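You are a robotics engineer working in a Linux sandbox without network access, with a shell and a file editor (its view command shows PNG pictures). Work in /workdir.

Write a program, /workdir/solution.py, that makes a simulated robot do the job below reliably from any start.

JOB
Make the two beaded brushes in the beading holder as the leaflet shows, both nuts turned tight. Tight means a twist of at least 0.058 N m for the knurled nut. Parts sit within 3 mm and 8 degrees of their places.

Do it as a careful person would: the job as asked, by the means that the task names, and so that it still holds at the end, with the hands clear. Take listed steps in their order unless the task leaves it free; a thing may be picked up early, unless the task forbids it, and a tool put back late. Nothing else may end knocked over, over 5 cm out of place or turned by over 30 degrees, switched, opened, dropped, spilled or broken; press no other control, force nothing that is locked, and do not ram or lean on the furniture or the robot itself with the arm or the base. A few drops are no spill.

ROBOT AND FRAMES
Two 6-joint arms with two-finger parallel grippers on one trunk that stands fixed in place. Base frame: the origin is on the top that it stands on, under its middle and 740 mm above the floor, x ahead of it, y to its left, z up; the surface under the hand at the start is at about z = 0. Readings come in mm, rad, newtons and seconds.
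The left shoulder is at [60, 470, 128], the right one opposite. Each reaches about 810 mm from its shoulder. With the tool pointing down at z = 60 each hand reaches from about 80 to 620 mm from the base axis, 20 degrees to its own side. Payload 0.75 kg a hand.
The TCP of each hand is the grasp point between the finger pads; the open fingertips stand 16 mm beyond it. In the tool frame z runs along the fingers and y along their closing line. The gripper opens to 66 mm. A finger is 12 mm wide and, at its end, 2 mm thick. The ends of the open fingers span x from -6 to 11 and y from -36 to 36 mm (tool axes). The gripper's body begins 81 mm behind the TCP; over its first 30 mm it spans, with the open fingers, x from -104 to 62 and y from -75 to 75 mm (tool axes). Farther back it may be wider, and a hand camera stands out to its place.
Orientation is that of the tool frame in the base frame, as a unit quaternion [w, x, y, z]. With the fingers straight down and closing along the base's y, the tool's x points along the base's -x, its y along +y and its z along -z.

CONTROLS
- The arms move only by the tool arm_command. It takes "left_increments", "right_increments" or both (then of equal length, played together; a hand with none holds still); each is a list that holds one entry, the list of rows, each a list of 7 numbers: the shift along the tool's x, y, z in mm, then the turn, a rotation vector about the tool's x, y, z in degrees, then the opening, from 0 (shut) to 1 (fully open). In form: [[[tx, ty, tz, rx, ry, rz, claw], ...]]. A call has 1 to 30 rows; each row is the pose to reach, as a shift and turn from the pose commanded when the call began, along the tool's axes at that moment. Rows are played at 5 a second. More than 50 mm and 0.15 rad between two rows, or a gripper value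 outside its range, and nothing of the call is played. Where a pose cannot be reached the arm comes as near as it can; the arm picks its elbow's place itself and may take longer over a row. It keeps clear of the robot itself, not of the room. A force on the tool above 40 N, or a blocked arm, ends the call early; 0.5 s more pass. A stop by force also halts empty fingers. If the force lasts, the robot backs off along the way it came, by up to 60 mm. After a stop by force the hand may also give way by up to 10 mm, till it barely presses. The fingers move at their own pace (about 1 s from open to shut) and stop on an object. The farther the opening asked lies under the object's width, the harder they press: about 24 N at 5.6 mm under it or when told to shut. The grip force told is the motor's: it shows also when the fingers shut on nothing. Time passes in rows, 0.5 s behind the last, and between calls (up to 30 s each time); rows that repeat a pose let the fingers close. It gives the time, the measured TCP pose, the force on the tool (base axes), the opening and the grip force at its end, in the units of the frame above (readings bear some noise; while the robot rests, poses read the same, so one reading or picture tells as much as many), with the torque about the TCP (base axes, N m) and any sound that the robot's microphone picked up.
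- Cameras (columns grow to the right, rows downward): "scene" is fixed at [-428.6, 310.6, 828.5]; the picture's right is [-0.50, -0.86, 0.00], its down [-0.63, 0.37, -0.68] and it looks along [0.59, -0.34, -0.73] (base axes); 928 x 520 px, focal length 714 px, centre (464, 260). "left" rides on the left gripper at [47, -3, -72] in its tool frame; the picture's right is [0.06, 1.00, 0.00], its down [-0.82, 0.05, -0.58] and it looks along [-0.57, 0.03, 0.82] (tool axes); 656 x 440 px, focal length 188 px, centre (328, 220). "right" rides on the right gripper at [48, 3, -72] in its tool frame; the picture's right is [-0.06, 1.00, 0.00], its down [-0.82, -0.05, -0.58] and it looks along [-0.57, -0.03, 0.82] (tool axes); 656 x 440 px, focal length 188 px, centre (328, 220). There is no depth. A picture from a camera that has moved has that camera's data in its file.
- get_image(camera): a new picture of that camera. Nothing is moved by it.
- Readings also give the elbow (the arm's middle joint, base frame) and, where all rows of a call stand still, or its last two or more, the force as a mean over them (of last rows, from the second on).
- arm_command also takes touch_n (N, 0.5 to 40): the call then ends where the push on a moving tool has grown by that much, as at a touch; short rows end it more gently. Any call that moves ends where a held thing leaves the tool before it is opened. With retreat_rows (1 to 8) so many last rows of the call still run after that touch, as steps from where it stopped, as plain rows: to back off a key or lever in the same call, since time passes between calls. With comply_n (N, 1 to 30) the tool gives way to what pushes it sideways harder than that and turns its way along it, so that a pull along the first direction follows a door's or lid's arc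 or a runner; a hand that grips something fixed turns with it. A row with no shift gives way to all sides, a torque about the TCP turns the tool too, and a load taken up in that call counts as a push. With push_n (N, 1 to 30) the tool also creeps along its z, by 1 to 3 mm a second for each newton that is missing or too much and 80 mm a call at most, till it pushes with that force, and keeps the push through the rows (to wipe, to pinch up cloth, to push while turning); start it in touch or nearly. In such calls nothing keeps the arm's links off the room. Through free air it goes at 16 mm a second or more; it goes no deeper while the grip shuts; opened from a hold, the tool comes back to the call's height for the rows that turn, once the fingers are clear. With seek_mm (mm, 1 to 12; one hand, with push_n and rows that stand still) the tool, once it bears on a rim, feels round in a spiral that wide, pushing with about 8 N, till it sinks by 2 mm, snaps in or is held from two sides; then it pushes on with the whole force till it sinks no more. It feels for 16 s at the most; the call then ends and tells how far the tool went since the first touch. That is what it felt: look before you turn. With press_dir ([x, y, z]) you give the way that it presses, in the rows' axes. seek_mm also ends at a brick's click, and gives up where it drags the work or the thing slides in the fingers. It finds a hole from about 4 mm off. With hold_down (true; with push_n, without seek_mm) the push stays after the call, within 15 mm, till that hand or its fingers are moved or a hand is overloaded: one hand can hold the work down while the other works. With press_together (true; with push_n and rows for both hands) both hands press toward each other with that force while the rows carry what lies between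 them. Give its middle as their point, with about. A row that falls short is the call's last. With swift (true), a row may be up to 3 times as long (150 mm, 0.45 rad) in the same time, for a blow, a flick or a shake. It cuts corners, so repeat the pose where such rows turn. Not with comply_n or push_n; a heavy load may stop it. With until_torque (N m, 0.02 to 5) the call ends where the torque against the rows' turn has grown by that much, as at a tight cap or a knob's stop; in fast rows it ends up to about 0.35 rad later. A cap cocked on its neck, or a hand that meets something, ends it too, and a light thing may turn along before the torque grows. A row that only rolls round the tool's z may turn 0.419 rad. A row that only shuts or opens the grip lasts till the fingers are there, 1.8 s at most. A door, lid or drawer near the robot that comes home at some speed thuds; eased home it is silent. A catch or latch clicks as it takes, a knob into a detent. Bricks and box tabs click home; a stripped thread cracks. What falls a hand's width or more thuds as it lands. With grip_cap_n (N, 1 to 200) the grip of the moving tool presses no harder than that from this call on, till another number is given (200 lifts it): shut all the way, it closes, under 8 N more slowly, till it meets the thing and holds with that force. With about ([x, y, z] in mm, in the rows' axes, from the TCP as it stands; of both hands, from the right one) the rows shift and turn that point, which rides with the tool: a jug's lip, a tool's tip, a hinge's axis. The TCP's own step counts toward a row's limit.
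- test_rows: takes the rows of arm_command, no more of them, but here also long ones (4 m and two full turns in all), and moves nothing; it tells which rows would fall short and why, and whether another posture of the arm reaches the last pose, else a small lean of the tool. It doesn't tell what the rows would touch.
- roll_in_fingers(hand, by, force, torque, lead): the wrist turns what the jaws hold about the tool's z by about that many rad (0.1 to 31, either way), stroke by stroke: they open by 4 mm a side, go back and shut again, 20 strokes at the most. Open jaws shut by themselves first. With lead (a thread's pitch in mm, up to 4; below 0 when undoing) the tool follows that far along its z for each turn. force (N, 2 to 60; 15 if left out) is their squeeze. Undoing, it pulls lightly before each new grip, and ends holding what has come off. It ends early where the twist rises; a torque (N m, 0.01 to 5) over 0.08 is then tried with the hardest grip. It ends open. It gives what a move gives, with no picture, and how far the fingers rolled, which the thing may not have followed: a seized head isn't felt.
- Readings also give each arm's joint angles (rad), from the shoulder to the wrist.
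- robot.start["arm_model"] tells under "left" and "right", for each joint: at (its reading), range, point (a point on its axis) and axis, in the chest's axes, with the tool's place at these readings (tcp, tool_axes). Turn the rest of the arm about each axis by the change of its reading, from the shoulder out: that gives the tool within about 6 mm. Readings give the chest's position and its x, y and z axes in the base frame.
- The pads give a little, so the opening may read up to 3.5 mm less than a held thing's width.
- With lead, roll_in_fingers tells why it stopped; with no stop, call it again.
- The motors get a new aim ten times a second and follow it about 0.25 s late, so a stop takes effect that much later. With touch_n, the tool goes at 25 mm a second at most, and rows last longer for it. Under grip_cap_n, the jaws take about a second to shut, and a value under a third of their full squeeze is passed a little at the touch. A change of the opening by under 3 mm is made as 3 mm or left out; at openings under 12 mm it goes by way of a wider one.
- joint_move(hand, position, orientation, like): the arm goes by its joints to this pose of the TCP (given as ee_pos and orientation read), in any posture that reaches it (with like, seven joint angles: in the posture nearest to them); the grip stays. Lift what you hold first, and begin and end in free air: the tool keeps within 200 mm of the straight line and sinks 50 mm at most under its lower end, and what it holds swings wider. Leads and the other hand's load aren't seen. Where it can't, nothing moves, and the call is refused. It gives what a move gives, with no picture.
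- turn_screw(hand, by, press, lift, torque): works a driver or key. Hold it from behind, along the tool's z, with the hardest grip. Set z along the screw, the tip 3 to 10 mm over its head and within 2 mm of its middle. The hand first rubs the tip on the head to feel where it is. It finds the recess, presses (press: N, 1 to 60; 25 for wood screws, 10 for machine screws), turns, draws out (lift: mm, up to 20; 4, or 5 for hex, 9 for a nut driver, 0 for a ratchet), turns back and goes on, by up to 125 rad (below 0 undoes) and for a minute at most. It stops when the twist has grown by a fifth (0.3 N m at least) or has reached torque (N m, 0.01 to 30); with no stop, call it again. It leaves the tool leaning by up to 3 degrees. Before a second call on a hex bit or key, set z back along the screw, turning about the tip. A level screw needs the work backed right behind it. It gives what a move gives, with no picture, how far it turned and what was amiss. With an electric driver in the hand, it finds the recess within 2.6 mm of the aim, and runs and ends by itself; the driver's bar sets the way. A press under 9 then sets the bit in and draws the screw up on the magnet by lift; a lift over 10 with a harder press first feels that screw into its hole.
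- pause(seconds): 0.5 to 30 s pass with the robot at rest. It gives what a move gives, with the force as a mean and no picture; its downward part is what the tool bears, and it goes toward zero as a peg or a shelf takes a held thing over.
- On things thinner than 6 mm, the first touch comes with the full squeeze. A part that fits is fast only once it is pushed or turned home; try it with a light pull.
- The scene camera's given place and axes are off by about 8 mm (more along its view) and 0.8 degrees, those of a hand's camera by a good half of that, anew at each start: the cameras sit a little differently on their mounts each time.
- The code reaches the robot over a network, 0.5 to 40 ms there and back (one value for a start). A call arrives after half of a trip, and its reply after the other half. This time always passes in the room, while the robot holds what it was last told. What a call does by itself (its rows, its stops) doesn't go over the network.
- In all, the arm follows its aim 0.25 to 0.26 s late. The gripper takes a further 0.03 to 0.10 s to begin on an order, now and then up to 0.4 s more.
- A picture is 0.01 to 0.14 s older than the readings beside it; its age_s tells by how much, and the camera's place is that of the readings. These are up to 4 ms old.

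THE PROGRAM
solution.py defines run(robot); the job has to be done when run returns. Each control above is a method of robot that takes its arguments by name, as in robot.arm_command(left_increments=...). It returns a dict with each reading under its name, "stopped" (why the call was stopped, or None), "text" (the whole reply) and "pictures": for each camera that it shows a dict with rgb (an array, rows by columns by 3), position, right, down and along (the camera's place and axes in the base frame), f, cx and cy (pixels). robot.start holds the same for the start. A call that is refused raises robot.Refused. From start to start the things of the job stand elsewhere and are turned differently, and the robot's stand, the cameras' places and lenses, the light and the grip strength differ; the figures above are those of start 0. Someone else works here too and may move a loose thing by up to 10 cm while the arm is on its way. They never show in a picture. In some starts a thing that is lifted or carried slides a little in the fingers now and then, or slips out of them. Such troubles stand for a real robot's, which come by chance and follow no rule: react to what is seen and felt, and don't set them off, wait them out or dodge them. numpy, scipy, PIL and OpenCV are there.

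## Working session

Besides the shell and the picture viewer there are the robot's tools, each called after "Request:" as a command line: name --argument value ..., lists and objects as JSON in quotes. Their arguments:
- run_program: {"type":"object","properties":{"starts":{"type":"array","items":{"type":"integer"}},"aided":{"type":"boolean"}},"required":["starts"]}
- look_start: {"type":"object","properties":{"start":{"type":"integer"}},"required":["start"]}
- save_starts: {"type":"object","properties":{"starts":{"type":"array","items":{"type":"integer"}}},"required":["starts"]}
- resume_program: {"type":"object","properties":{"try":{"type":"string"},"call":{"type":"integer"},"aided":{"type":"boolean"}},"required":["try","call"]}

Start 0 reads:
clock: 0.0
left_ee_pos: [319.4, 154.1, 239.1]
left_orientation: [-0.003, 0.001, 1.0, 0.005]
left_wrist_force: [-0.6, -0.5, 0.6]
left_moment: [-0.01, 0.0, -0.03]
left_grip_width: 66.0
left_gripper_force: 0.0
left_joint angles: [0.883, 0.18, 0.0, 1.302, 0.0, 1.672, 0.881]
left_elbow: [131.1, 382.8, 412.9]
right_ee_pos: [326.9, -136.2, 239.1]
right_orientation: [-0.003, 0.0, 1.0, -0.004]
right_wrist_force: [-0.2, 0.1, -0.4]
right_moment: [-0.03, 0.04, 0.0]
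right_grip_width: 66.0
right_gripper_force: 0.0
right_joint angles: [0.897, 0.251, 0.0, 1.203, 0.0, 1.7, 0.895]
right_elbow: [142.1, -367.0, 403.8]
chest position: [-0.0, -0.0, 128.0]
chest axes: [[1.0, -0.0004, 0.0], [0.0004, 1.0, 0.0], [0.0, 0.0, 1.0]]
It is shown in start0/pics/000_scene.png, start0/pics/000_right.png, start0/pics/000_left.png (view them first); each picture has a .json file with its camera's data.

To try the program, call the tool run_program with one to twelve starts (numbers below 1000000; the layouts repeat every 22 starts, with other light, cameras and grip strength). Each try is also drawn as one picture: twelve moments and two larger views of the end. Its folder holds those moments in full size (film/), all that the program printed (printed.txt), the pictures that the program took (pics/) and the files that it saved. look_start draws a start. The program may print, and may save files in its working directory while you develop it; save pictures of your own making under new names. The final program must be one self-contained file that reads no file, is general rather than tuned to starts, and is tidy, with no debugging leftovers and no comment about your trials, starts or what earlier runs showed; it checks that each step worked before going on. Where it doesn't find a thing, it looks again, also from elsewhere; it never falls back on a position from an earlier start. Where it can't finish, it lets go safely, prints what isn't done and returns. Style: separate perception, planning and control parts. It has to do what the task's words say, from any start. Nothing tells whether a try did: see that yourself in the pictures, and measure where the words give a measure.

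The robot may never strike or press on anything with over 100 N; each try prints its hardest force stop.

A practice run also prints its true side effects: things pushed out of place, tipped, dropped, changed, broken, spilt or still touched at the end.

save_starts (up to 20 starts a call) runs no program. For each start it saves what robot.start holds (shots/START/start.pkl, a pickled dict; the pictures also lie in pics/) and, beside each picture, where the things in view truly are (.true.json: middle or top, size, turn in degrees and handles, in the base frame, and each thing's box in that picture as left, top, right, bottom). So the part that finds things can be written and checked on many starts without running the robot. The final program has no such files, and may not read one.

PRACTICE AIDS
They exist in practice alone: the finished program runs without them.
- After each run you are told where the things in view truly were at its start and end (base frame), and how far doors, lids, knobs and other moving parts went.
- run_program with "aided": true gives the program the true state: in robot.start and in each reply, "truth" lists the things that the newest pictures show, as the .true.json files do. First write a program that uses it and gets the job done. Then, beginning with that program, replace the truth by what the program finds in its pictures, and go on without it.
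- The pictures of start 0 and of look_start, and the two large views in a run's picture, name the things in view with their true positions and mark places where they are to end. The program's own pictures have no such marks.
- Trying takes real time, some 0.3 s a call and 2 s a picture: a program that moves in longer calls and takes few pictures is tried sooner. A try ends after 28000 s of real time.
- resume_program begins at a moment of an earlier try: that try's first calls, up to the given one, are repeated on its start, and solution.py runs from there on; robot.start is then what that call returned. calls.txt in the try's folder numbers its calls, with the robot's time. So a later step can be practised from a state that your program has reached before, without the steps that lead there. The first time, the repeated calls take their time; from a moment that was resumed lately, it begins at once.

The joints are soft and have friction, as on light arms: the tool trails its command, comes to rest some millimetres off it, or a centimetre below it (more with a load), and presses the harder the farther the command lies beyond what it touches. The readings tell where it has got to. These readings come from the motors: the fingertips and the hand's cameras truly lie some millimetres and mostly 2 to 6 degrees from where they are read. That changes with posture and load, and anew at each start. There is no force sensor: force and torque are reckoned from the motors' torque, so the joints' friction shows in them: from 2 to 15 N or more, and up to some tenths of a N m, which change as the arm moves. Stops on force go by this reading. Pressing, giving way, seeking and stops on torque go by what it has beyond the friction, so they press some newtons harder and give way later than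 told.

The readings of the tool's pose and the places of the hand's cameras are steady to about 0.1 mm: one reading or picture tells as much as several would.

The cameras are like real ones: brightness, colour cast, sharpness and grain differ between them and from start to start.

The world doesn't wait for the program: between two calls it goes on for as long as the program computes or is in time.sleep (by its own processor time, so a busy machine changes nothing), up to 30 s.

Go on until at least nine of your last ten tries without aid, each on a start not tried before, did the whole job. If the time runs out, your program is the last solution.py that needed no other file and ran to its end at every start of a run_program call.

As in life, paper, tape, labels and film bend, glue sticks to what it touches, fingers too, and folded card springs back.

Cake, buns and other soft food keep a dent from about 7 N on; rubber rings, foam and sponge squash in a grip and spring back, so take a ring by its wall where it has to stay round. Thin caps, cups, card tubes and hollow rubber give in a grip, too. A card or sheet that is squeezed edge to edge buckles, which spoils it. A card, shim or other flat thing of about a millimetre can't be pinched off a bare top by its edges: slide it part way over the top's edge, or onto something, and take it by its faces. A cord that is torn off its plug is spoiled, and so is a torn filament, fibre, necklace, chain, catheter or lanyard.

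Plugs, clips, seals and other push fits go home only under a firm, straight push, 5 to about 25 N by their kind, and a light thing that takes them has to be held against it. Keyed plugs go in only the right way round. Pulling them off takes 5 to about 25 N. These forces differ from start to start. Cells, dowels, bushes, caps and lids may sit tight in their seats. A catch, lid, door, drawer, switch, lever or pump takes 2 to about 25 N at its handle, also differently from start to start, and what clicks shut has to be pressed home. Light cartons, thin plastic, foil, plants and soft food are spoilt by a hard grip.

```bash
cd /workdir; ls -laR . | head -50; cat start0/pics/*.json; nproc; free -g; python3 -c "import cv2, scipy, numpy; print(cv2.__version__, scipy.__version__, numpy.__version__)"; python3 --version; pip list 2>/dev/null
```

```text
.:
total 16
drwxr-xr-x  4 agent agent 4096 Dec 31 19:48 .
drwxr-xr-x 22 root  root  4096 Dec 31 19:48 ..
drwxr-xr-x  2 agent agent 4096 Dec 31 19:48 pics
drwxr-xr-x  3 agent agent 4096 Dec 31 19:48 start0

./pics:
total 8
drwxr-xr-x 2 agent agent 4096 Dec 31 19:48 .
drwxr-xr-x 4 agent agent 4096 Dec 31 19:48 ..

./start0:
total 12
drwxr-xr-x 3 agent agent 4096 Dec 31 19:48 .
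drwxr-xr-x 4 agent agent 4096 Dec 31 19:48 ..
drwxr-xr-x 2 agent agent 4096 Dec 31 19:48 pics

./start0/pics:
total 1336
drwxr-xr-x 2 agent agent   4096 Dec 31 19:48 .
drwxr-xr-x 3 agent agent   4096 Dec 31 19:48 ..
-rw-r--r-- 1 agent agent    194 Jan  1  1970 000_left.json
-rw-r--r-- 1 agent agent 349684 Jan  1  1970 000_left.png
-rw-r--r-- 1 agent agent    195 Jan  1  1970 000_right.json
-rw-r--r-- 1 agent agent 352985 Jan  1  1970 000_right.png
-rw-r--r-- 1 agent agent    197 Jan  1  1970 000_scene.json
-rw-r--r-- 1 agent agent 637054 Jan  1  1970 000_scene.png
{"position": [272.0, 150.2, 311.9], "right": [-0.0585, 0.9983, 0.0106], "down": [0.8208, 0.042, 0.5697], "along": [0.5682, 0.0421, -0.8218], "f": 187.7, "cx": 328.0, "cy": 220.0, "age_s": 0.102}{"position": [280.0, -132.8, 311.6], "right": [0.0594, 0.9982, -0.009], "down": [0.8209, -0.0438, 0.5694], "along": [0.568, -0.0413, -0.822], "f": 187.7, "cx": 328.0, "cy": 220.0, "age_s": 0.093}{"position": [-428.6, 310.6, 828.5], "right": [-0.5048, -0.8633, 0.0], "down": [-0.6309, 0.3689, -0.6826], "along": [0.5892, -0.3445, -0.7308], "f": 714.3, "cx": 464.0, "cy": 260.0, "age_s": 0.103}2
               total        used        free      shared  buff/cache   available
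Mem:               3           0           3           0           0           3
Swap:              0           0           0
4.12.0 1.16.1 2.3.5
Python 3.13.15
```

View /workdir/start0/pics/000_scene.png

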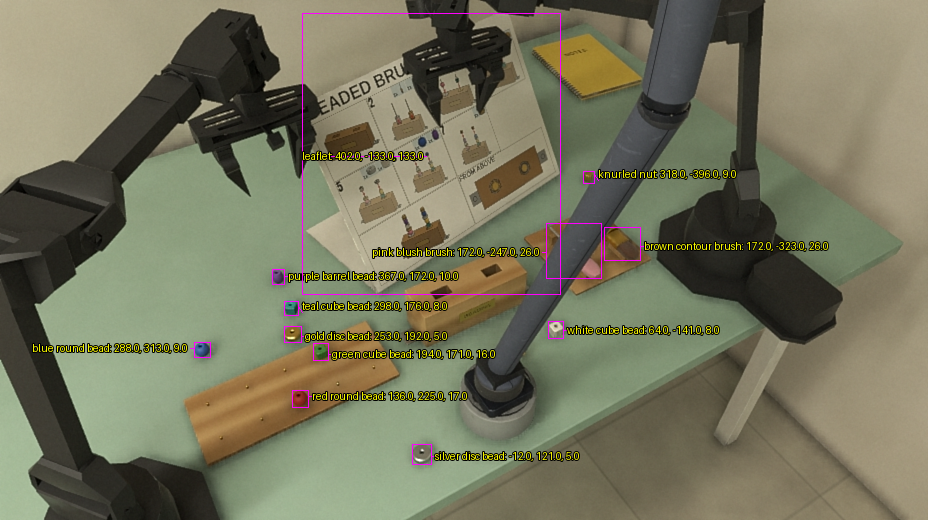

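View /workdir/start0/pics/000_right.png

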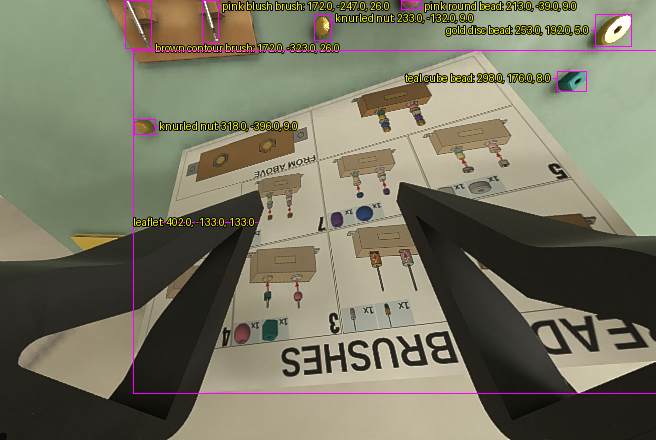

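View /workdir/start0/pics/000_left.png

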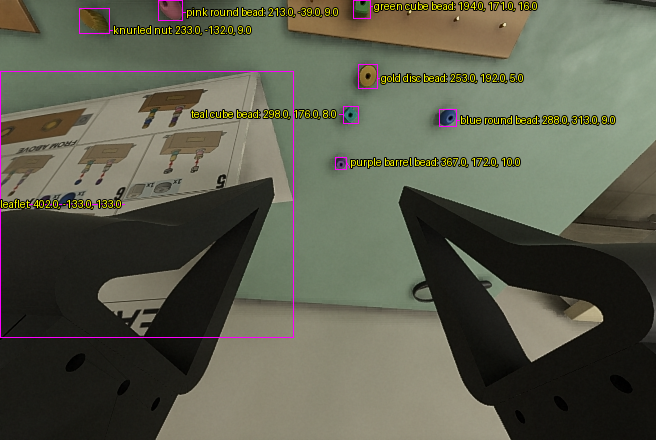

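Request:
save_starts --starts '[0,1,2,3,4,5,6,7,8,9,10,11,12,13,14,15,16,17,18,19]'

```text
shots/0: start.pkl, pics/000_scene.true.json, pics/000_right.true.json, pics/000_left.true.json
shots/1: start.pkl, pics/000_scene.true.json, pics/000_right.true.json, pics/000_left.true.json
shots/2: start.pkl, pics/000_scene.true.json, pics/000_right.true.json, pics/000_left.true.json
shots/3: start.pkl, pics/000_scene.true.json, pics/000_right.true.json, pics/000_left.true.json
shots/4: start.pkl, pics/000_scene.true.json, pics/000_right.true.json, pics/000_left.true.json
shots/5: start.pkl, pics/000_scene.true.json, pics/000_right.true.json, pics/000_left.true.json
shots/6: start.pkl, pics/000_scene.true.json, pics/000_right.true.json, pics/000_left.true.json
shots/7: start.pkl, pics/000_scene.true.json, pics/000_right.true.json, pics/000_left.true.json
shots/8: start.pkl, pics/000_scene.true.json, pics/000_right.true.json, pics/000_left.true.json
shots/9: start.pkl, pics/000_scene.true.json, pics/000_right.true.json, pics/000_left.true.json
shots/10: start.pkl, pics/000_scene.true.json, pics/000_right.true.json, pics/000_left.true.json
shots/11: start.pkl, pics/000_scene.true.json, pics/000_right.true.json, pics/000_left.true.json
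shots/12: start.pkl, pics/000_scene.true.json, pics/000_right.true.json, pics/000_left.true.json
shots/13: start.pkl, pics/000_scene.true.json, pics/000_right.true.json, pics/000_left.true.json
shots/14: start.pkl, pics/000_scene.true.json, pics/000_right.true.json, pics/000_left.true.json
shots/15: start.pkl, pics/000_scene.true.json, pics/000_right.true.json, pics/000_left.true.json
shots/16: start.pkl, pics/000_scene.true.json, pics/000_right.true.json, pics/000_left.true.json
shots/17: start.pkl, pics/000_scene.true.json, pics/000_right.true.json, pics/000_left.true.json
shots/18: start.pkl, pics/000_scene.true.json, pics/000_right.true.json, pics/000_left.true.json
shots/19: start.pkl, pics/000_scene.true.json, pics/000_right.true.json, pics/000_left.true.json
```

Request:
save_starts --starts '[20,21,22,23,24,25,44,45]'

```text
shots/20: start.pkl, pics/000_scene.true.json, pics/000_right.true.json, pics/000_left.true.json
shots/21: start.pkl, pics/000_scene.true.json, pics/000_right.true.json, pics/000_left.true.json
shots/22: start.pkl, pics/000_scene.true.json, pics/000_right.true.json, pics/000_left.true.json
shots/23: start.pkl, pics/000_scene.true.json, pics/000_right.true.json, pics/000_left.true.json
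shots/24: start.pkl, pics/000_scene.true.json, pics/000_right.true.json, pics/000_left.true.json
shots/25: start.pkl, pics/000_scene.true.json, pics/000_right.true.json, pics/000_left.true.json
shots/44: start.pkl, pics/000_scene.true.json, pics/000_right.true.json, pics/000_left.true.json
shots/45: start.pkl, pics/000_scene.true.json, pics/000_right.true.json, pics/000_left.true.json
```

```bash
cd /workdir; ls shots/0 shots/0/pics; cat shots/0/pics/000_scene.true.json; echo; cat shots/0/pics/000_right.true.json; echo; python3 -c "
import pickle
s=pickle.load(open('shots/0/start.pkl','rb'))
for k,v in s.items():
    if k=='pictures':
        for c,p in v.items(): print(c,{a:(b if a!='rgb' else b.shape) for a,b in p.items()})
    else: print(k,v)
"
```

```text
shots/0:
pics
start.pkl

shots/0/pics:
000_left.json
000_left.png
000_left.true.json
000_right.json
000_right.png
000_right.true.json
000_scene.json
000_scene.png
000_scene.true.json
{"time_s": 0.0, "things": [{"name": "pink blush brush", "centre": [172.0, -247.0, 26.0], "size": [27.0, 27.0, 135.0], "yaw": -90.0, "tilt": 90, "foot_top_z": [13.0, 40.0], "box": [546, 223, 601, 278]}, {"name": "pink round bead", "centre": [213.0, -39.0, 9.0], "size": [21.0, 21.0, 18.0], "yaw": -92.0, "tilt": 0, "foot_top_z": [0.0, 18.0]}, {"name": "gold disc bead", "centre": [253.0, 192.0, 5.0], "size": [24.0, 24.0, 10.0], "yaw": 103.0, "tilt": 0, "foot_top_z": [0.0, 10.0], "box": [284, 326, 301, 342]}, {"name": "white cube bead", "centre": [64.0, -141.0, 8.0], "size": [16.0, 16.0, 16.0], "yaw": 88.0, "tilt": 0, "foot_top_z": [0.0, 16.0], "box": [548, 321, 563, 338]}, {"name": "purple barrel bead", "centre": [367.0, 172.0, 10.0], "size": [17.0, 17.0, 20.0], "yaw": -59.0, "tilt": 0, "foot_top_z": [0.0, 20.0], "box": [272, 269, 284, 284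]}, {"name": "brown contour brush", "centre": [172.0, -323.0, 26.0], "size": [27.0, 27.0, 135.0], "yaw": -90.0, "tilt": 90, "foot_top_z": [13.0, 40.0], "box": [604, 227, 640, 260]}, {"name": "teal cube bead", "centre": [298.0, 176.0, 8.0], "size": [16.0, 16.0, 16.0], "yaw": 51.0, "tilt": 0, "foot_top_z": [0.0, 16.0], "box": [284, 301, 298, 315]}, {"name": "silver disc bead", "centre": [-12.0, 121.0, 5.0], "size": [24.0, 24.0, 10.0], "yaw": 42.0, "tilt": 0, "foot_top_z": [0.0, 10.0], "box": [412, 444, 431, 464]}, {"name": "blue round bead", "centre": [288.0, 313.0, 9.0], "size": [21.0, 21.0, 18.0], "yaw": -13.0, "tilt": 0, "foot_top_z": [0.0, 18.0], "box": [194, 342, 210, 357]}, {"name": "knurled nut", "centre": [318.0, -396.0, 9.0], "size": [18.0, 18.0, 17.0], "yaw": 157.0, "tilt": 0, "foot_top_z": [0.0, 17.0], "box": [583, 171, 594, 183]}, {"name": "knurled nut", "centre": [233.0, -132.0, 9.0], "size": [18.0, 18.0, 17.0], "yaw": 160.0, "tilt": 0, "foot_top_z": [0.0, 17.0]}, {"name": "leaflet", "centre": [402.0, -133.0, 133.0], "size": [420.0, 193.0, 265.0], "yaw": -77.0, "tilt": 0, "foot_top_z": [0.0, 265.0], "box": [302, 13, 560, 294]}, {"name": "green cube bead", "centre": [194.0, 171.0, 16.0], "size": [16.0, 16.0, 16.0], "yaw": -90.0, "tilt": 0, "foot_top_z": [8.0, 24.0], "box": [313, 343, 328, 360]}, {"name": "red round bead", "centre": [136.0, 225.0, 17.0], "size": [21.0, 21.0, 18.0], "yaw": -90.0, "tilt": 0, "foot_top_z": [8.0, 26.0], "box": [292, 390, 308, 407]}]}
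{"time_s": 0.0, "things": [{"name": "pink blush brush", "centre": [172.0, -247.0, 26.0], "size": [27.0, 27.0, 135.0], "yaw": -90.0, "tilt": 90, "foot_top_z": [13.0, 40.0], "box": [202, 0, 218, 42]}, {"name": "pink round bead", "centre": [213.0, -39.0, 9.0], "size": [21.0, 21.0, 18.0], "yaw": -92.0, "tilt": 0, "foot_top_z": [0.0, 18.0], "box": [401, 0, 420, 9]}, {"name": "gold disc bead", "centre": [253.0, 192.0, 5.0], "size": [24.0, 24.0, 10.0], "yaw": 103.0, "tilt": 0, "foot_top_z": [0.0, 10.0], "box": [595, 14, 631, 46]}, {"name": "white cube bead", "centre": [64.0, -141.0, 8.0], "size": [16.0, 16.0, 16.0], "yaw": 88.0, "tilt": 0, "foot_top_z": [0.0, 16.0]}, {"name": "purple barrel bead", "centre": [367.0, 172.0, 10.0], "size": [17.0, 17.0, 20.0], "yaw": -59.0, "tilt": 0, "foot_top_z": [0.0, 20.0]}, {"name": "brown contour brush", "centre": [172.0, -323.0, 26.0], "size": [27.0, 27.0, 135.0], "yaw": -90.0, "tilt": 90, "foot_top_z": [13.0, 40.0], "box": [125, 0, 151, 48]}, {"name": "teal cube bead", "centre": [298.0, 176.0, 8.0], "size": [16.0, 16.0, 16.0], "yaw": 51.0, "tilt": 0, "foot_top_z": [0.0, 16.0], "box": [557, 71, 586, 91]}, {"name": "silver disc bead", "centre": [-12.0, 121.0, 5.0], "size": [24.0, 24.0, 10.0], "yaw": 42.0, "tilt": 0, "foot_top_z": [0.0, 10.0]}, {"name": "blue round bead", "centre": [288.0, 313.0, 9.0], "size": [21.0, 21.0, 18.0], "yaw": -13.0, "tilt": 0, "foot_top_z": [0.0, 18.0]}, {"name": "knurled nut", "centre": [318.0, -396.0, 9.0], "size": [18.0, 18.0, 17.0], "yaw": 157.0, "tilt": 0, "foot_top_z": [0.0, 17.0], "box": [134, 119, 155, 134]}, {"name": "knurled nut", "centre": [233.0, -132.0, 9.0], "size": [18.0, 18.0, 17.0], "yaw": 160.0, "tilt": 0, "foot_top_z": [0.0, 17.0], "box": [314, 15, 331, 40]}, {"name": "leaflet", "centre": [402.0,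 -133.0, 133.0], "size": [420.0, 193.0, 265.0], "yaw": -77.0, "tilt": 0, "foot_top_z": [0.0, 265.0], "box": [133, 50, 656, 393]}, {"name": "green cube bead", "centre": [194.0, 171.0, 16.0], "size": [16.0, 16.0, 16.0], "yaw": -90.0, "tilt": 0, "foot_top_z": [8.0, 24.0]}, {"name": "red round bead", "centre": [136.0, 225.0, 17.0], "size": [21.0, 21.0, 18.0], "yaw": -90.0, "tilt": 0, "foot_top_z": [8.0, 26.0]}]}
stopped None
text clock: 0.0
left_ee_pos: [319.4, 154.1, 239.1]
left_orientation: [-0.003, 0.001, 1.0, 0.005]
left_wrist_force: [-0.6, -0.5, 0.6]
left_moment: [-0.01, 0.0, -0.03]
left_grip_width: 66.0
left_gripper_force: 0.0
left_joint angles: [0.883, 0.18, 0.0, 1.302, 0.0, 1.672, 0.881]
left_elbow: [131.1, 382.8, 412.9]
right_ee_pos: [326.9, -136.2, 239.1]
right_orientation: [-0.003, 0.0, 1.0, -0.004]
right_wrist_force: [-0.2, 0.1, -0.4]
right_moment: [-0.03, 0.04, 0.0]
right_grip_width: 66.0
right_gripper_force: 0.0
right_joint angles: [0.897, 0.251, 0.0, 1.203, 0.0, 1.7, 0.895]
right_elbow: [142.1, -367.0, 403.8]
chest position: [-0.0, -0.0, 128.0]
chest axes: [[1.0, -0.0004, 0.0], [0.0004, 1.0, 0.0], [0.0, 0.0, 1.0]]
clock 0.0
left_ee_pos [319.4, 154.1, 239.1]
left_orientation [-0.003, 0.001, 1.0, 0.005]
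left_wrist_force [-0.6, -0.5, 0.6]
left_moment [-0.01, 0.0, -0.03]
left_grip_width 66.0
left_gripper_force 0.0
left_joint angles [0.883, 0.18, 0.0, 1.302, 0.0, 1.672, 0.881]
left_elbow [131.1, 382.8, 412.9]
right_ee_pos [326.9, -136.2, 239.1]
right_orientation [-0.003, 0.0, 1.0, -0.004]
right_wrist_force [-0.2, 0.1, -0.4]
right_moment [-0.03, 0.04, 0.0]
right_grip_width 66.0
right_gripper_force 0.0
right_joint angles [0.897, 0.251, 0.0, 1.203, 0.0, 1.7, 0.895]
right_elbow [142.1, -367.0, 403.8]
chest position [-0.0, -0.0, 128.0]
chest axes [[1.0, -0.0004, 0.0], [0.0004, 1.0, 0.0], [0.0, 0.0, 1.0]]
scene {'position': array([-428.6,  310.6,  828.5]), 'right': array([-0.5048, -0.8633,  0.    ]), 'down': array([-0.6309,  0.3689, -0.6826]), 'along': array([ 0.5892, -0.3445, -0.7308]), 'f': 714.3, 'cx': 464.0, 'cy': 260.0, 'age_s': 0.103, 'rgb': (520, 928, 3)}
right {'position': array([ 280. , -132.8,  311.6]), 'right': array([ 0.0594,  0.9982, -0.009 ]), 'down': array([ 0.8209, -0.0438,  0.5694]), 'along': array([ 0.568 , -0.0413, -0.822 ]), 'f': 187.7, 'cx': 328.0, 'cy': 220.0, 'age_s': 0.093, 'rgb': (440, 656, 3)}
left {'position': array([272. , 150.2, 311.9]), 'right': array([-0.0585,  0.9983,  0.0106]), 'down': array([0.8208, 0.042 , 0.5697]), 'along': array([ 0.5682,  0.0421, -0.8218]), 'f': 187.7, 'cx': 328.0, 'cy': 220.0, 'age_s': 0.102, 'rgb': (440, 656, 3)}
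arm_model {'left': {'at': [0.88401, 0.17977, 0.0, 1.30271, -0.00035, 1.6715, 0.88191], 'range': [[-3.05433, 3.05433], [-1.81514, 1.22173], [0.0, 0.0], [0.03491, 3.10669], [-3.05433, 3.05433], [-1.8326, 2.19911], [-3.05433, 3.05433]], 'point': [[60.0, 470.0, -48.0], [60.0, 470.0, 0.0], [60.0, 470.0, 0.0], [131.2, 383.2, 284.6], [257.5, 229.2, 302.2], [320.7, 152.2, 311.0], [319.9, 153.2, 206.3]], 'axis': [[0.0, 0.0, -1.0], [0.7732, 0.6341, 0.0], [0.0, 0.0, 0.0], [0.7732, 0.6341, 0.0], [-0.6316, 0.7702, -0.0882], [0.7732, 0.6341, 0.0004], [0.0075, -0.0097, 0.9999]], 'slides': [False, False, False, False, False, False, False], 'tcp': [319.2, 154.1, 111.3], 'tool_axes': [[-1.0, 0.0011, 0.0067], [0.0012, 1.0, 0.0097], [-0.0067, 0.0097, -0.9999]]}, 'right': {'at': [0.89658, 0.25063, 0.0, 1.20323, 0.00035, 1.69978, 0.895], 'range': [[-3.05433, 3.05433], [-1.81514, 1.22173], [0.0, 0.0], [0.03491, 3.10669], [-3.05433, 3.05433], [-1.8326, 2.19911], [-3.05433, 3.05433]], 'point': [[60.0, -470.0, -48.0], [60.0, -470.0, 0.0], [60.0, -470.0, 0.0], [142.5, -366.8, 275.9], [266.5, -211.7, 299.3], [328.5, -134.1, 310.9], [327.7, -135.0, 206.2]], 'axis': [[0.0, 0.0, 1.0], [-0.7811, 0.6243, 0.0], [0.0, 0.0, 0.0], [-0.7811, 0.6243, 0.0], [0.6201, 0.7758, 0.1168], [-0.7812, 0.6243, 0.0004], [-0.0078, -0.0091, -0.9999]], 'slides': [False, False, False, False, False, False, False], 'tcp': [327.0, -135.9, 111.2], 'tool_axes': [[-1.0, -0.0008, 0.007], [-0.0009, 1.0, -0.0091], [-0.007, -0.0091, -0.9999]]}}
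```

View /workdir/shots/0/pics/000_scene.png

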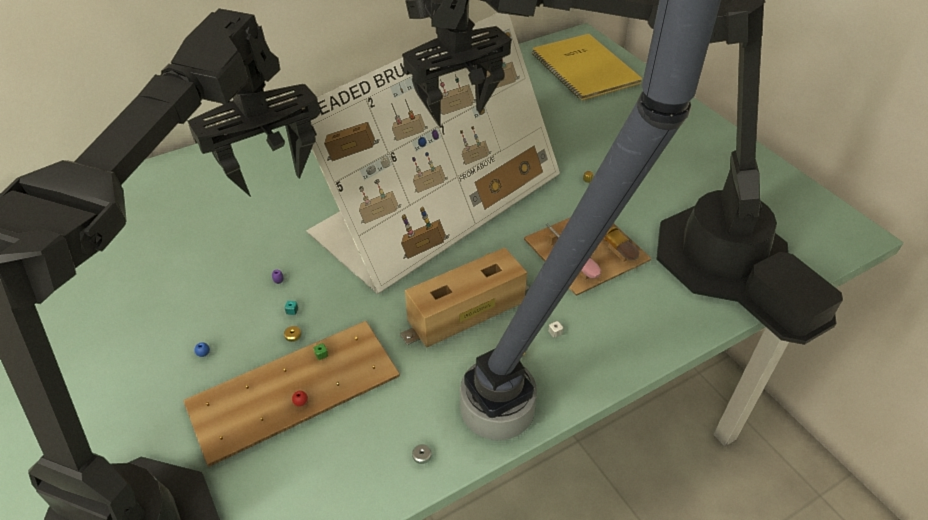

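```bash
cd /workdir; mkdir -p v; cat > sheet.py <<'E'
import sys, cv2, numpy as np
def sheet(files, out, cols=2, scale=1.0, labels=None):
    ims=[cv2.imread(f) if isinstance(f,str) else f for f in files]
    ims=[cv2.resize(i,None,fx=scale,fy=scale,interpolation=cv2.INTER_AREA if scale<1 else cv2.INTER_CUBIC) for i in ims]
    h=max(i.shape[0] for i in ims); w=max(i.shape[1] for i in ims)
    rows=(len(ims)+cols-1)//cols
    S=np.zeros((rows*h,cols*w,3),np.uint8)
    for k,i in enumerate(ims):
        r,c=divmod(k,cols); S[r*h:r*h+i.shape[0],c*w:c*w+i.shape[1]]=i
        if labels: cv2.putText(S,str(labels[k]),(c*w+5,r*h+18),0,0.55,(0,0,255),2)
    cv2.imwrite(out,S)
E
python3 -c "
from sheet import *
for a in (1,5,9):
    sheet([f'shots/{i}/pics/000_scene.png' for i in range(a,a+4)],f'v/s{a}.png',2,1.0,list(range(a,a+4)))
"
python3 -c "
import json
for i in list(range(26))+[44,45]:
    T={}
    for c in ('scene','left','right'):
        for t in json.load(open(f'shots/{i}/pics/000_{c}.true.json'))['things']:
            T[(t['name'],tuple(t['centre']))]=t
    print('---',i)
    print('; '.join(f\"{t['name']} {[int(x) for x in t['centre']]} y{int(t['yaw'])}\" + (f' t{t[\"tilt\"]}' if t['tilt'] else '') for t in T.values()))
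"
```

```text
--- 0
pink blush brush [172, -247, 26] y-90 t90; pink round bead [213, -39, 9] y-92; gold disc bead [253, 192, 5] y103; white cube bead [64, -141, 8] y88; purple barrel bead [367, 172, 10] y-59; brown contour brush [172, -323, 26] y-90 t90; teal cube bead [298, 176, 8] y51; silver disc bead [-12, 121, 5] y42; blue round bead [288, 313, 9] y-13; knurled nut [318, -396, 9] y157; knurled nut [233, -132, 9] y160; leaflet [402, -133, 133] y-77; green cube bead [194, 171, 16] y-90; red round bead [136, 225, 17] y-90
--- 1
pink blush brush [172, -147, 26] y-90 t90; pink round bead [175, 233, 17] y-97; gold disc bead [265, 196, 5] y-107; white cube bead [269, -4, 8] y-121; purple barrel bead [70, 77, 10] y-168; brown contour brush [172, -223, 26] y-90 t90; teal cube bead [219, 532, 8] y111; yellow barrel bead [391, 358, 10] y19; silver disc bead [256, 333, 5] y-38; blue round bead [174, 310, 17] y-180; knurled nut [233, -315, 9] y74; notebook [625, -520, 7] y-95; green cube bead [194, 271, 16] y-90; red round bead [136, 325, 17] y-90; leaflet [459, 71, 133] y-83
--- 2
pink blush brush [172, -147, 26] y-90 t90; pink round bead [207, 358, 17] y-30; gold disc bead [258, 140, 5] y162; white cube bead [241, 90, 8] y65; purple barrel bead [335, 468, 10] y84; brown contour brush [172, -223, 26] y-90 t90; teal cube bead [271, 318, 8] y7; yellow barrel bead [-30, 279, 10] y-23; silver disc bead [74, 148, 5] y92; blue round bead [94, 47, 9] y72; knurled nut [24, -269, 9] y-133; knurled nut [32, -160, 9] y70; leaflet [468, 42, 133] y-103; green cube bead [194, 271, 16] y-90; red round bead [136, 325, 17] y-90
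--- 3
pink blush brush [172, -247, 26] y-90 t90; pink round bead [243, -12, 9] y-48; gold disc bead [272, 61, 5] y-136; white cube bead [4, 280, 8] y30; purple barrel bead [79, 334, 8] y-43 t90; brown contour brush [172, -323, 26] y-90 t90; teal cube bead [250, 121, 8] y-90; yellow barrel bead [52, -72, 10] y-165; silver disc bead [36, 331, 5] y-29; blue round bead [345, 345, 9] y-26; knurled nut [270, -82, 9] y-70; knurled nut [27, -124, 9] y66; notebook [625, -620, 7] y-95; red round bead [136, 225, 17] y-90; green cube bead [194, 171, 16] y-90; leaflet [451, -92, 133] y-79
--- 4
pink blush brush [172, -247, 26] y-90 t90; pink round bead [283, 10, 9] y-121; gold disc bead [91, 50, 5] y17; white cube bead [52, 95, 8] y8; purple barrel bead [183, 460, 10] y-50; brown contour brush [172, -323, 26] y-90 t90; teal cube bead [77, 339, 8] y15; yellow barrel bead [357, 323, 10] y-167; silver disc bead [89, -165, 5] y-179; blue round bead [283, 228, 9] y132; knurled nut [38, -128, 9] y-166; knurled nut [297, -231, 9] y19; notebook [625, -620, 7] y-95; red round bead [136, 225, 17] y-90; green cube bead [194, 171, 16] y-90; leaflet [447, 58, 133] y-80
--- 5
pink blush brush [172, -247, 26] y-90 t90; pink round bead [-8, 266, 9] y164; gold disc bead [162, 100, 13] y118; white cube bead [240, 147, 8] y103 t90; purple barrel bead [225, 386, 10] y-53; brown contour brush [172, -323, 26] y-90 t90; teal cube bead [6, 195, 8] y165; yellow barrel bead [232, -137, 10] y-133; silver disc bead [37, 326, 5] y-135; blue round bead [287, 125, 9] y100; knurled nut [267, -64, 9] y-83; knurled nut [50, -111, 9] y56; leaflet [422, -174, 133] y-96; green cube bead [194, 171, 16] y-90; red round bead [136, 225, 17] y-90
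--- 6
pink blush brush [172, -247, 26] y-90 t90; pink round bead [156, 269, 17] y-125; gold disc bead [256, 318, 5] y-45; white cube bead [29, 266, 8] y153; purple barrel bead [152, 328, 18] y62; brown contour brush [172, -323, 26] y-90 t90; teal cube bead [280, 147, 8] y118; yellow barrel bead [243, 24, 10] y90; silver disc bead [55, 127, 5] y-42; blue round bead [20, 327, 9] y111; knurled nut [339, -374, 9] y94; knurled nut [243, -75, 9] y33; notebook [625, -620, 7] y-95; red round bead [136, 225, 17] y-90; green cube bead [194, 171, 16] y-90
--- 7
pink blush brush [172, -247, 26] y-90 t90; pink round bead [242, 39, 9] y-38; gold disc bead [252, 205, 5] y-177; white cube bead [327, 204, 8] y122; purple barrel bead [302, 357, 10] y157; brown contour brush [172, -323, 26] y-90 t90; teal cube bead [331, 154, 8] y-145; yellow barrel bead [260, -38, 10] y-44; silver disc bead [103, 94, 10] y73 t33; blue round bead [246, 97, 9] y121; knurled nut [65, -222, 9] y-176; knurled nut [72, -146, 9] y148; leaflet [450, -111, 133] y-70; green cube bead [194, 171, 16] y-90; red round bead [136, 225, 17] y-90
--- 8
pink blush brush [172, -247, 26] y-90 t90; pink round bead [41, 100, 9] y-83; gold disc bead [55, 310, 5] y70; white cube bead [258, 166, 8] y-152; purple barrel bead [301, 32, 10] y-79; brown contour brush [172, -323, 26] y-90 t90; teal cube bead [91, 25, 8] y-138; yellow barrel bead [90, -127, 10] y-104; silver disc bead [253, -39, 5] y56; blue round bead [297, 390, 9] y-33; knurled nut [370, -459, 9] y-95; knurled nut [237, -412, 9] y-94; leaflet [452, -147, 133] y-95; green cube bead [194, 171, 16] y-90; red round bead [136, 225, 17] y-90
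--- 9
pink blush brush [172, -247, 26] y-90 t90; pink round bead [255, -55, 9] y-168; gold disc bead [321, 228, 5] y-117; white cube bead [305, 169, 8] y85; purple barrel bead [353, 109, 10] y-103; brown contour brush [172, -323, 26] y-90 t90; teal cube bead [232, 16, 8] y73; silver disc bead [243, -101, 5] y172; blue round bead [354, 299, 9] y28; knurled nut [2, -201, 9] y137; knurled nut [183, -439, 9] y-62; leaflet [436, -133, 133] y-87; green cube bead [194, 171, 16] y-90; red round bead [136, 225, 17] y-90
--- 10
pink blush brush [172, -247, 26] y-90 t90; pink round bead [325, 356, 9] y38; gold disc bead [280, 286, 5] y-176; white cube bead [293, -66, 8] y-74; purple barrel bead [-28, 135, 10] y82; brown contour brush [172, -323, 26] y-90 t90; teal cube bead [281, 170, 8] y168; yellow barrel bead [202, -182, 10] y-80; silver disc bead [79, -5, 5] y-153; blue round bead [209, 425, 9] y-111; knurled nut [282, -184, 9] y154; leaflet [439, -135, 133] y-90; green cube bead [194, 171, 16] y-90; red round bead [136, 225, 17] y-90; magnifying glass [665, 500, 9] y-70
--- 11
pink blush brush [172, -247, 26] y-90 t90; pink round bead [57, 276, 9] y-106; gold disc bead [80, 92, 5] y-140; white cube bead [378, 207, 8] y65; purple barrel bead [312, -70, 10] y27; brown contour brush [172, -323, 26] y-90 t90; teal cube bead [335, 62, 8] y2; yellow barrel bead [289, 41, 10] y178; silver disc bead [397, 311, 5] y102; blue round bead [99, 2, 9] y97; knurled nut [37, -70, 9] y-6; knurled nut [-38, -348, 9] y2; leaflet [462, -50, 133] y-92; green cube bead [194, 171, 16] y-90; red round bead [136, 225, 17] y-90
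--- 12
pink blush brush [172, -247, 26] y-90 t90; pink round bead [243, -60, 9] y-63; gold disc bead [285, 380, 5] y-151; white cube bead [24, 212, 8] y-102; purple barrel bead [210, 131, 18] y71; brown contour brush [172, -323, 26] y-90 t90; teal cube bead [264, 262, 8] y-143; yellow barrel bead [143, 127, 18] y-7; silver disc bead [248, 30, 5] y-124; blue round bead [333, 348, 9] y179; knurled nut [-18, -192, 9] y90; knurled nut [262, -127, 9] y-24; notebook [625, -620, 7] y-95; red round bead [136, 225, 17] y-90; green cube bead [194, 171, 16] y-90; leaflet [439, 64, 133] y-83
--- 13
pink blush brush [172, -147, 26] y-90 t90; pink round bead [35, 176, 9] y-66; gold disc bead [225, 160, 5] y-165; white cube bead [233, -18, 8] y-3; purple barrel bead [240, 306, 10] y75; brown contour brush [172, -223, 26] y-90 t90; teal cube bead [398, 448, 8] y26; yellow barrel bead [67, 297, 10] y75; silver disc bead [153, 383, 13] y-157; blue round bead [281, 414, 9] y148; knurled nut [24, -334, 9] y99; notebook [625, -520, 7] y-95; green cube bead [194, 271, 16] y-90; red round bead [136, 325, 17] y-90; leaflet [416, -58, 133] y-74
--- 14
pink blush brush [128, 147, 26] y90 t90; pink round bead [327, -393, 9] y120; gold disc bead [42, -73, 5] y-105; white cube bead [3, -193, 8] y-47; purple barrel bead [338, -252, 10] y93; brown contour brush [128, 223, 26] y90 t90; teal cube bead [264, -166, 8] y-6; silver disc bead [285, 18, 5] y-94; blue round bead [43, -234, 9] y66; knurled nut [129, 357, 9] y163; knurled nut [11, 156, 9] y114; red round bead [164, -325, 17] y90; green cube bead [106, -271, 16] y90
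--- 15
pink blush brush [172, -247, 26] y-90 t90; pink round bead [144, 309, 17] y123; gold disc bead [34, 169, 5] y98; white cube bead [391, 173, 8] y64; purple barrel bead [259, -41, 10] y120; brown contour brush [172, -323, 26] y-90 t90; teal cube bead [323, 284, 8] y-20; yellow barrel bead [68, 311, 10] y134; silver disc bead [317, 412, 5] y139; blue round bead [227, 50, 9] y117; knurled nut [-28, -343, 9] y-128; knurled nut [245, -167, 9] y-35; leaflet [450, -108, 133] y-99; green cube bead [194, 171, 16] y-90; red round bead [136, 225, 17] y-90
--- 16
pink blush brush [172, -247, 26] y-90 t90; pink round bead [163, 122, 17] y1; gold disc bead [47, 173, 5] y56; white cube bead [151, 281, 16] y28; purple barrel bead [21, 76, 10] y-106; brown contour brush [172, -323, 26] y-90 t90; teal cube bead [22, 228, 8] y71; yellow barrel bead [71, -73, 10] y10; silver disc bead [243, -163, 5] y21; blue round bead [317, 129, 9] y111; knurled nut [320, -74, 9] y-35; knurled nut [256, -95, 9] y58; notebook [625, -620, 7] y-95; red round bead [136, 225, 17] y-90; green cube bead [194, 171, 16] y-90
--- 17
pink blush brush [172, -197, 26] y-90 t90; pink round bead [25, 335, 9] y148; gold disc bead [356, 384, 5] y-70; white cube bead [229, 21, 8] y153; purple barrel bead [178, 168, 18] y90; brown contour brush [172, -273, 26] y-90 t90; teal cube bead [57, 272, 8] y-2; yellow barrel bead [336, 199, 10] y-84; silver disc bead [378, 198, 5] y176; blue round bead [179, 342, 17] y-12; knurled nut [150, -354, 9] y61; knurled nut [55, -181, 9] y-82; notebook [625, -570, 7] y-95; red round bead [136, 275, 17] y-90; green cube bead [194, 221, 16] y-90; leaflet [470, -73, 133] y-97
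--- 18
pink blush brush [172, -147, 26] y-90 t90; pink round bead [231, 42, 9] y163; gold disc bead [332, 335, 5] y80; white cube bead [97, -21, 8] y-37; purple barrel bead [6, 318, 10] y-55; brown contour brush [172, -223, 26] y-90 t90; teal cube bead [291, 486, 8] y155; yellow barrel bead [-1, 242, 10] y-30; silver disc bead [40, 104, 5] y-42; blue round bead [159, 378, 17] y-70; knurled nut [22, -78, 9] y-10; knurled nut [243, -7, 9] y-50; notebook [625, -520, 7] y-95; green cube bead [194, 271, 16] y-90; red round bead [136, 325, 17] y-90; leaflet [458, -56, 133] y-82
--- 19
pink blush brush [172, -147, 26] y-90 t90; pink round bead [260, 111, 9] y175; gold disc bead [279, 338, 5] y26; white cube bead [272, 56, 8] y32; purple barrel bead [259, 215, 10] y28; brown contour brush [172, -223, 26] y-90 t90; teal cube bead [47, 276, 8] y66; yellow barrel bead [126, 263, 18] y27; silver disc bead [327, 194, 5] y2; blue round bead [313, 258, 9] y-39; knurled nut [-7, -283, 9] y77; knurled nut [42, -254, 9] y177; notebook [625, -520, 7] y-95; green cube bead [194, 271, 16] y-90; red round bead [136, 325, 17] y-90; leaflet [416, -61, 133] y-88
--- 20
pink blush brush [172, -247, 26] y-90 t90; pink round bead [268, -43, 9] y79; gold disc bead [286, 413, 5] y-115; white cube bead [87, -24, 8] y-177; purple barrel bead [142, 104, 18] y151; brown contour brush [172, -323, 26] y-90 t90; teal cube bead [232, 386, 8] y-65; yellow barrel bead [274, 328, 10] y21; silver disc bead [315, 27, 5] y128; blue round bead [253, 274, 9] y-25 t180; knurled nut [304, -252, 9] y22; knurled nut [306, -120, 9] y103; green cube bead [194, 171, 16] y-90; red round bead [136, 225, 17] y-90; notebook [625, -620, 7] y-95; leaflet [489, -45, 133] y-82
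--- 21
pink blush brush [122, -247, 26] y-90 t90; pink round bead [179, -53, 9] y3; gold disc bead [244, -94, 5] y-157; white cube bead [196, 138, 8] y-92 t90; purple barrel bead [69, 47, 10] y71 t180; brown contour brush [122, -323, 26] y-90 t90; teal cube bead [143, 72, 8] y-31 t90; yellow barrel bead [176, -170, 10] y-78; silver disc bead [-81, 331, 5] y-144; blue round bead [195, 36, 9] y179; knurled nut [196, -397, 9] y21; knurled nut [202, -124, 9] y-105; leaflet [433, -25, 133] y-101; green cube bead [144, 171, 16] y-90; red round bead [86, 225, 17] y-90
--- 22
pink blush brush [172, -247, 26] y-90 t90; pink round bead [213, -39, 9] y-92; gold disc bead [253, 192, 5] y103; white cube bead [64, -141, 8] y88; purple barrel bead [367, 172, 10] y-59; brown contour brush [172, -323, 26] y-90 t90; teal cube bead [298, 176, 8] y51; silver disc bead [-12, 121, 5] y42; blue round bead [288, 313, 9] y-13; knurled nut [318, -396, 9] y157; knurled nut [233, -132, 9] y160; leaflet [402, -133, 133] y-77; green cube bead [194, 171, 16] y-90; red round bead [136, 225, 17] y-90
--- 23
pink blush brush [172, -147, 26] y-90 t90; pink round bead [175, 233, 17] y-97; gold disc bead [265, 196, 5] y-107; white cube bead [269, -4, 8] y-121; brown contour brush [172, -223, 26] y-90 t90; teal cube bead [219, 532, 8] y111; yellow barrel bead [391, 358, 10] y19; silver disc bead [256, 333, 5] y-38; blue round bead [174, 310, 17] y-180; knurled nut [114, -296, 9] y174; knurled nut [233, -315, 9] y74; green cube bead [194, 271, 16] y-90; notebook [625, -520, 7] y-95; red round bead [136, 325, 17] y-90; leaflet [459, 71, 133] y-83
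--- 24
pink blush brush [172, -147, 26] y-90 t90; pink round bead [207, 358, 17] y-30; gold disc bead [258, 140, 5] y162; white cube bead [241, 91, 8] y66; purple barrel bead [335, 469, 10] y84; brown contour brush [172, -223, 26] y-90 t90; teal cube bead [271, 318, 8] y7; yellow barrel bead [-31, 279, 10] y-23; silver disc bead [74, 148, 5] y92; blue round bead [94, 48, 9] y72; knurled nut [25, -269, 9] y-133; knurled nut [32, -160, 9] y70; notebook [625, -520, 7] y-95; green cube bead [194, 271, 16] y-90; red round bead [136, 325, 17] y-90; leaflet [468, 42, 133] y-103
--- 25
pink blush brush [172, -247, 26] y-90 t90; pink round bead [243, -12, 9] y-48; gold disc bead [273, 61, 5] y-136; white cube bead [5, 280, 8] y30; purple barrel bead [79, 334, 8] y-44 t90; brown contour brush [172, -323, 26] y-90 t90; teal cube bead [250, 121, 8] y-90; silver disc bead [37, 331, 5] y-30; blue round bead [346, 345, 9] y-26; knurled nut [270, -82, 9] y-70; knurled nut [27, -124, 9] y66; leaflet [451, -92, 133] y-79; green cube bead [194, 171, 16] y-90; red round bead [136, 225, 17] y-90
--- 44
pink blush brush [172, -247, 26] y-90 t90; pink round bead [213, -39, 9] y-92; gold disc bead [253, 192, 5] y103; purple barrel bead [367, 172, 10] y-59; brown contour brush [172, -323, 26] y-90 t90; teal cube bead [298, 176, 8] y51; yellow barrel bead [59, -75, 10] y78; silver disc bead [-12, 121, 5] y42; blue round bead [288, 313, 9] y-13; knurled nut [318, -396, 9] y157; knurled nut [233, -132, 9] y160; leaflet [402, -133, 133] y-77; green cube bead [194, 171, 16] y-90; red round bead [136, 225, 17] y-90
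--- 45
pink blush brush [172, -147, 26] y-90 t90; pink round bead [175, 233, 17] y-97; gold disc bead [265, 196, 5] y-107; white cube bead [269, -4, 8] y-121; purple barrel bead [70, 77, 10] y-168; brown contour brush [172, -223, 26] y-90 t90; teal cube bead [219, 532, 8] y111; yellow barrel bead [391, 358, 10] y19; silver disc bead [256, 333, 5] y-38; blue round bead [174, 310, 17] y-180; knurled nut [114, -296, 9] y174; knurled nut [233, -315, 9] y74; notebook [625, -520, 7] y-95; green cube bead [194, 271, 16] y-90; red round bead [136, 325, 17] y-90
```

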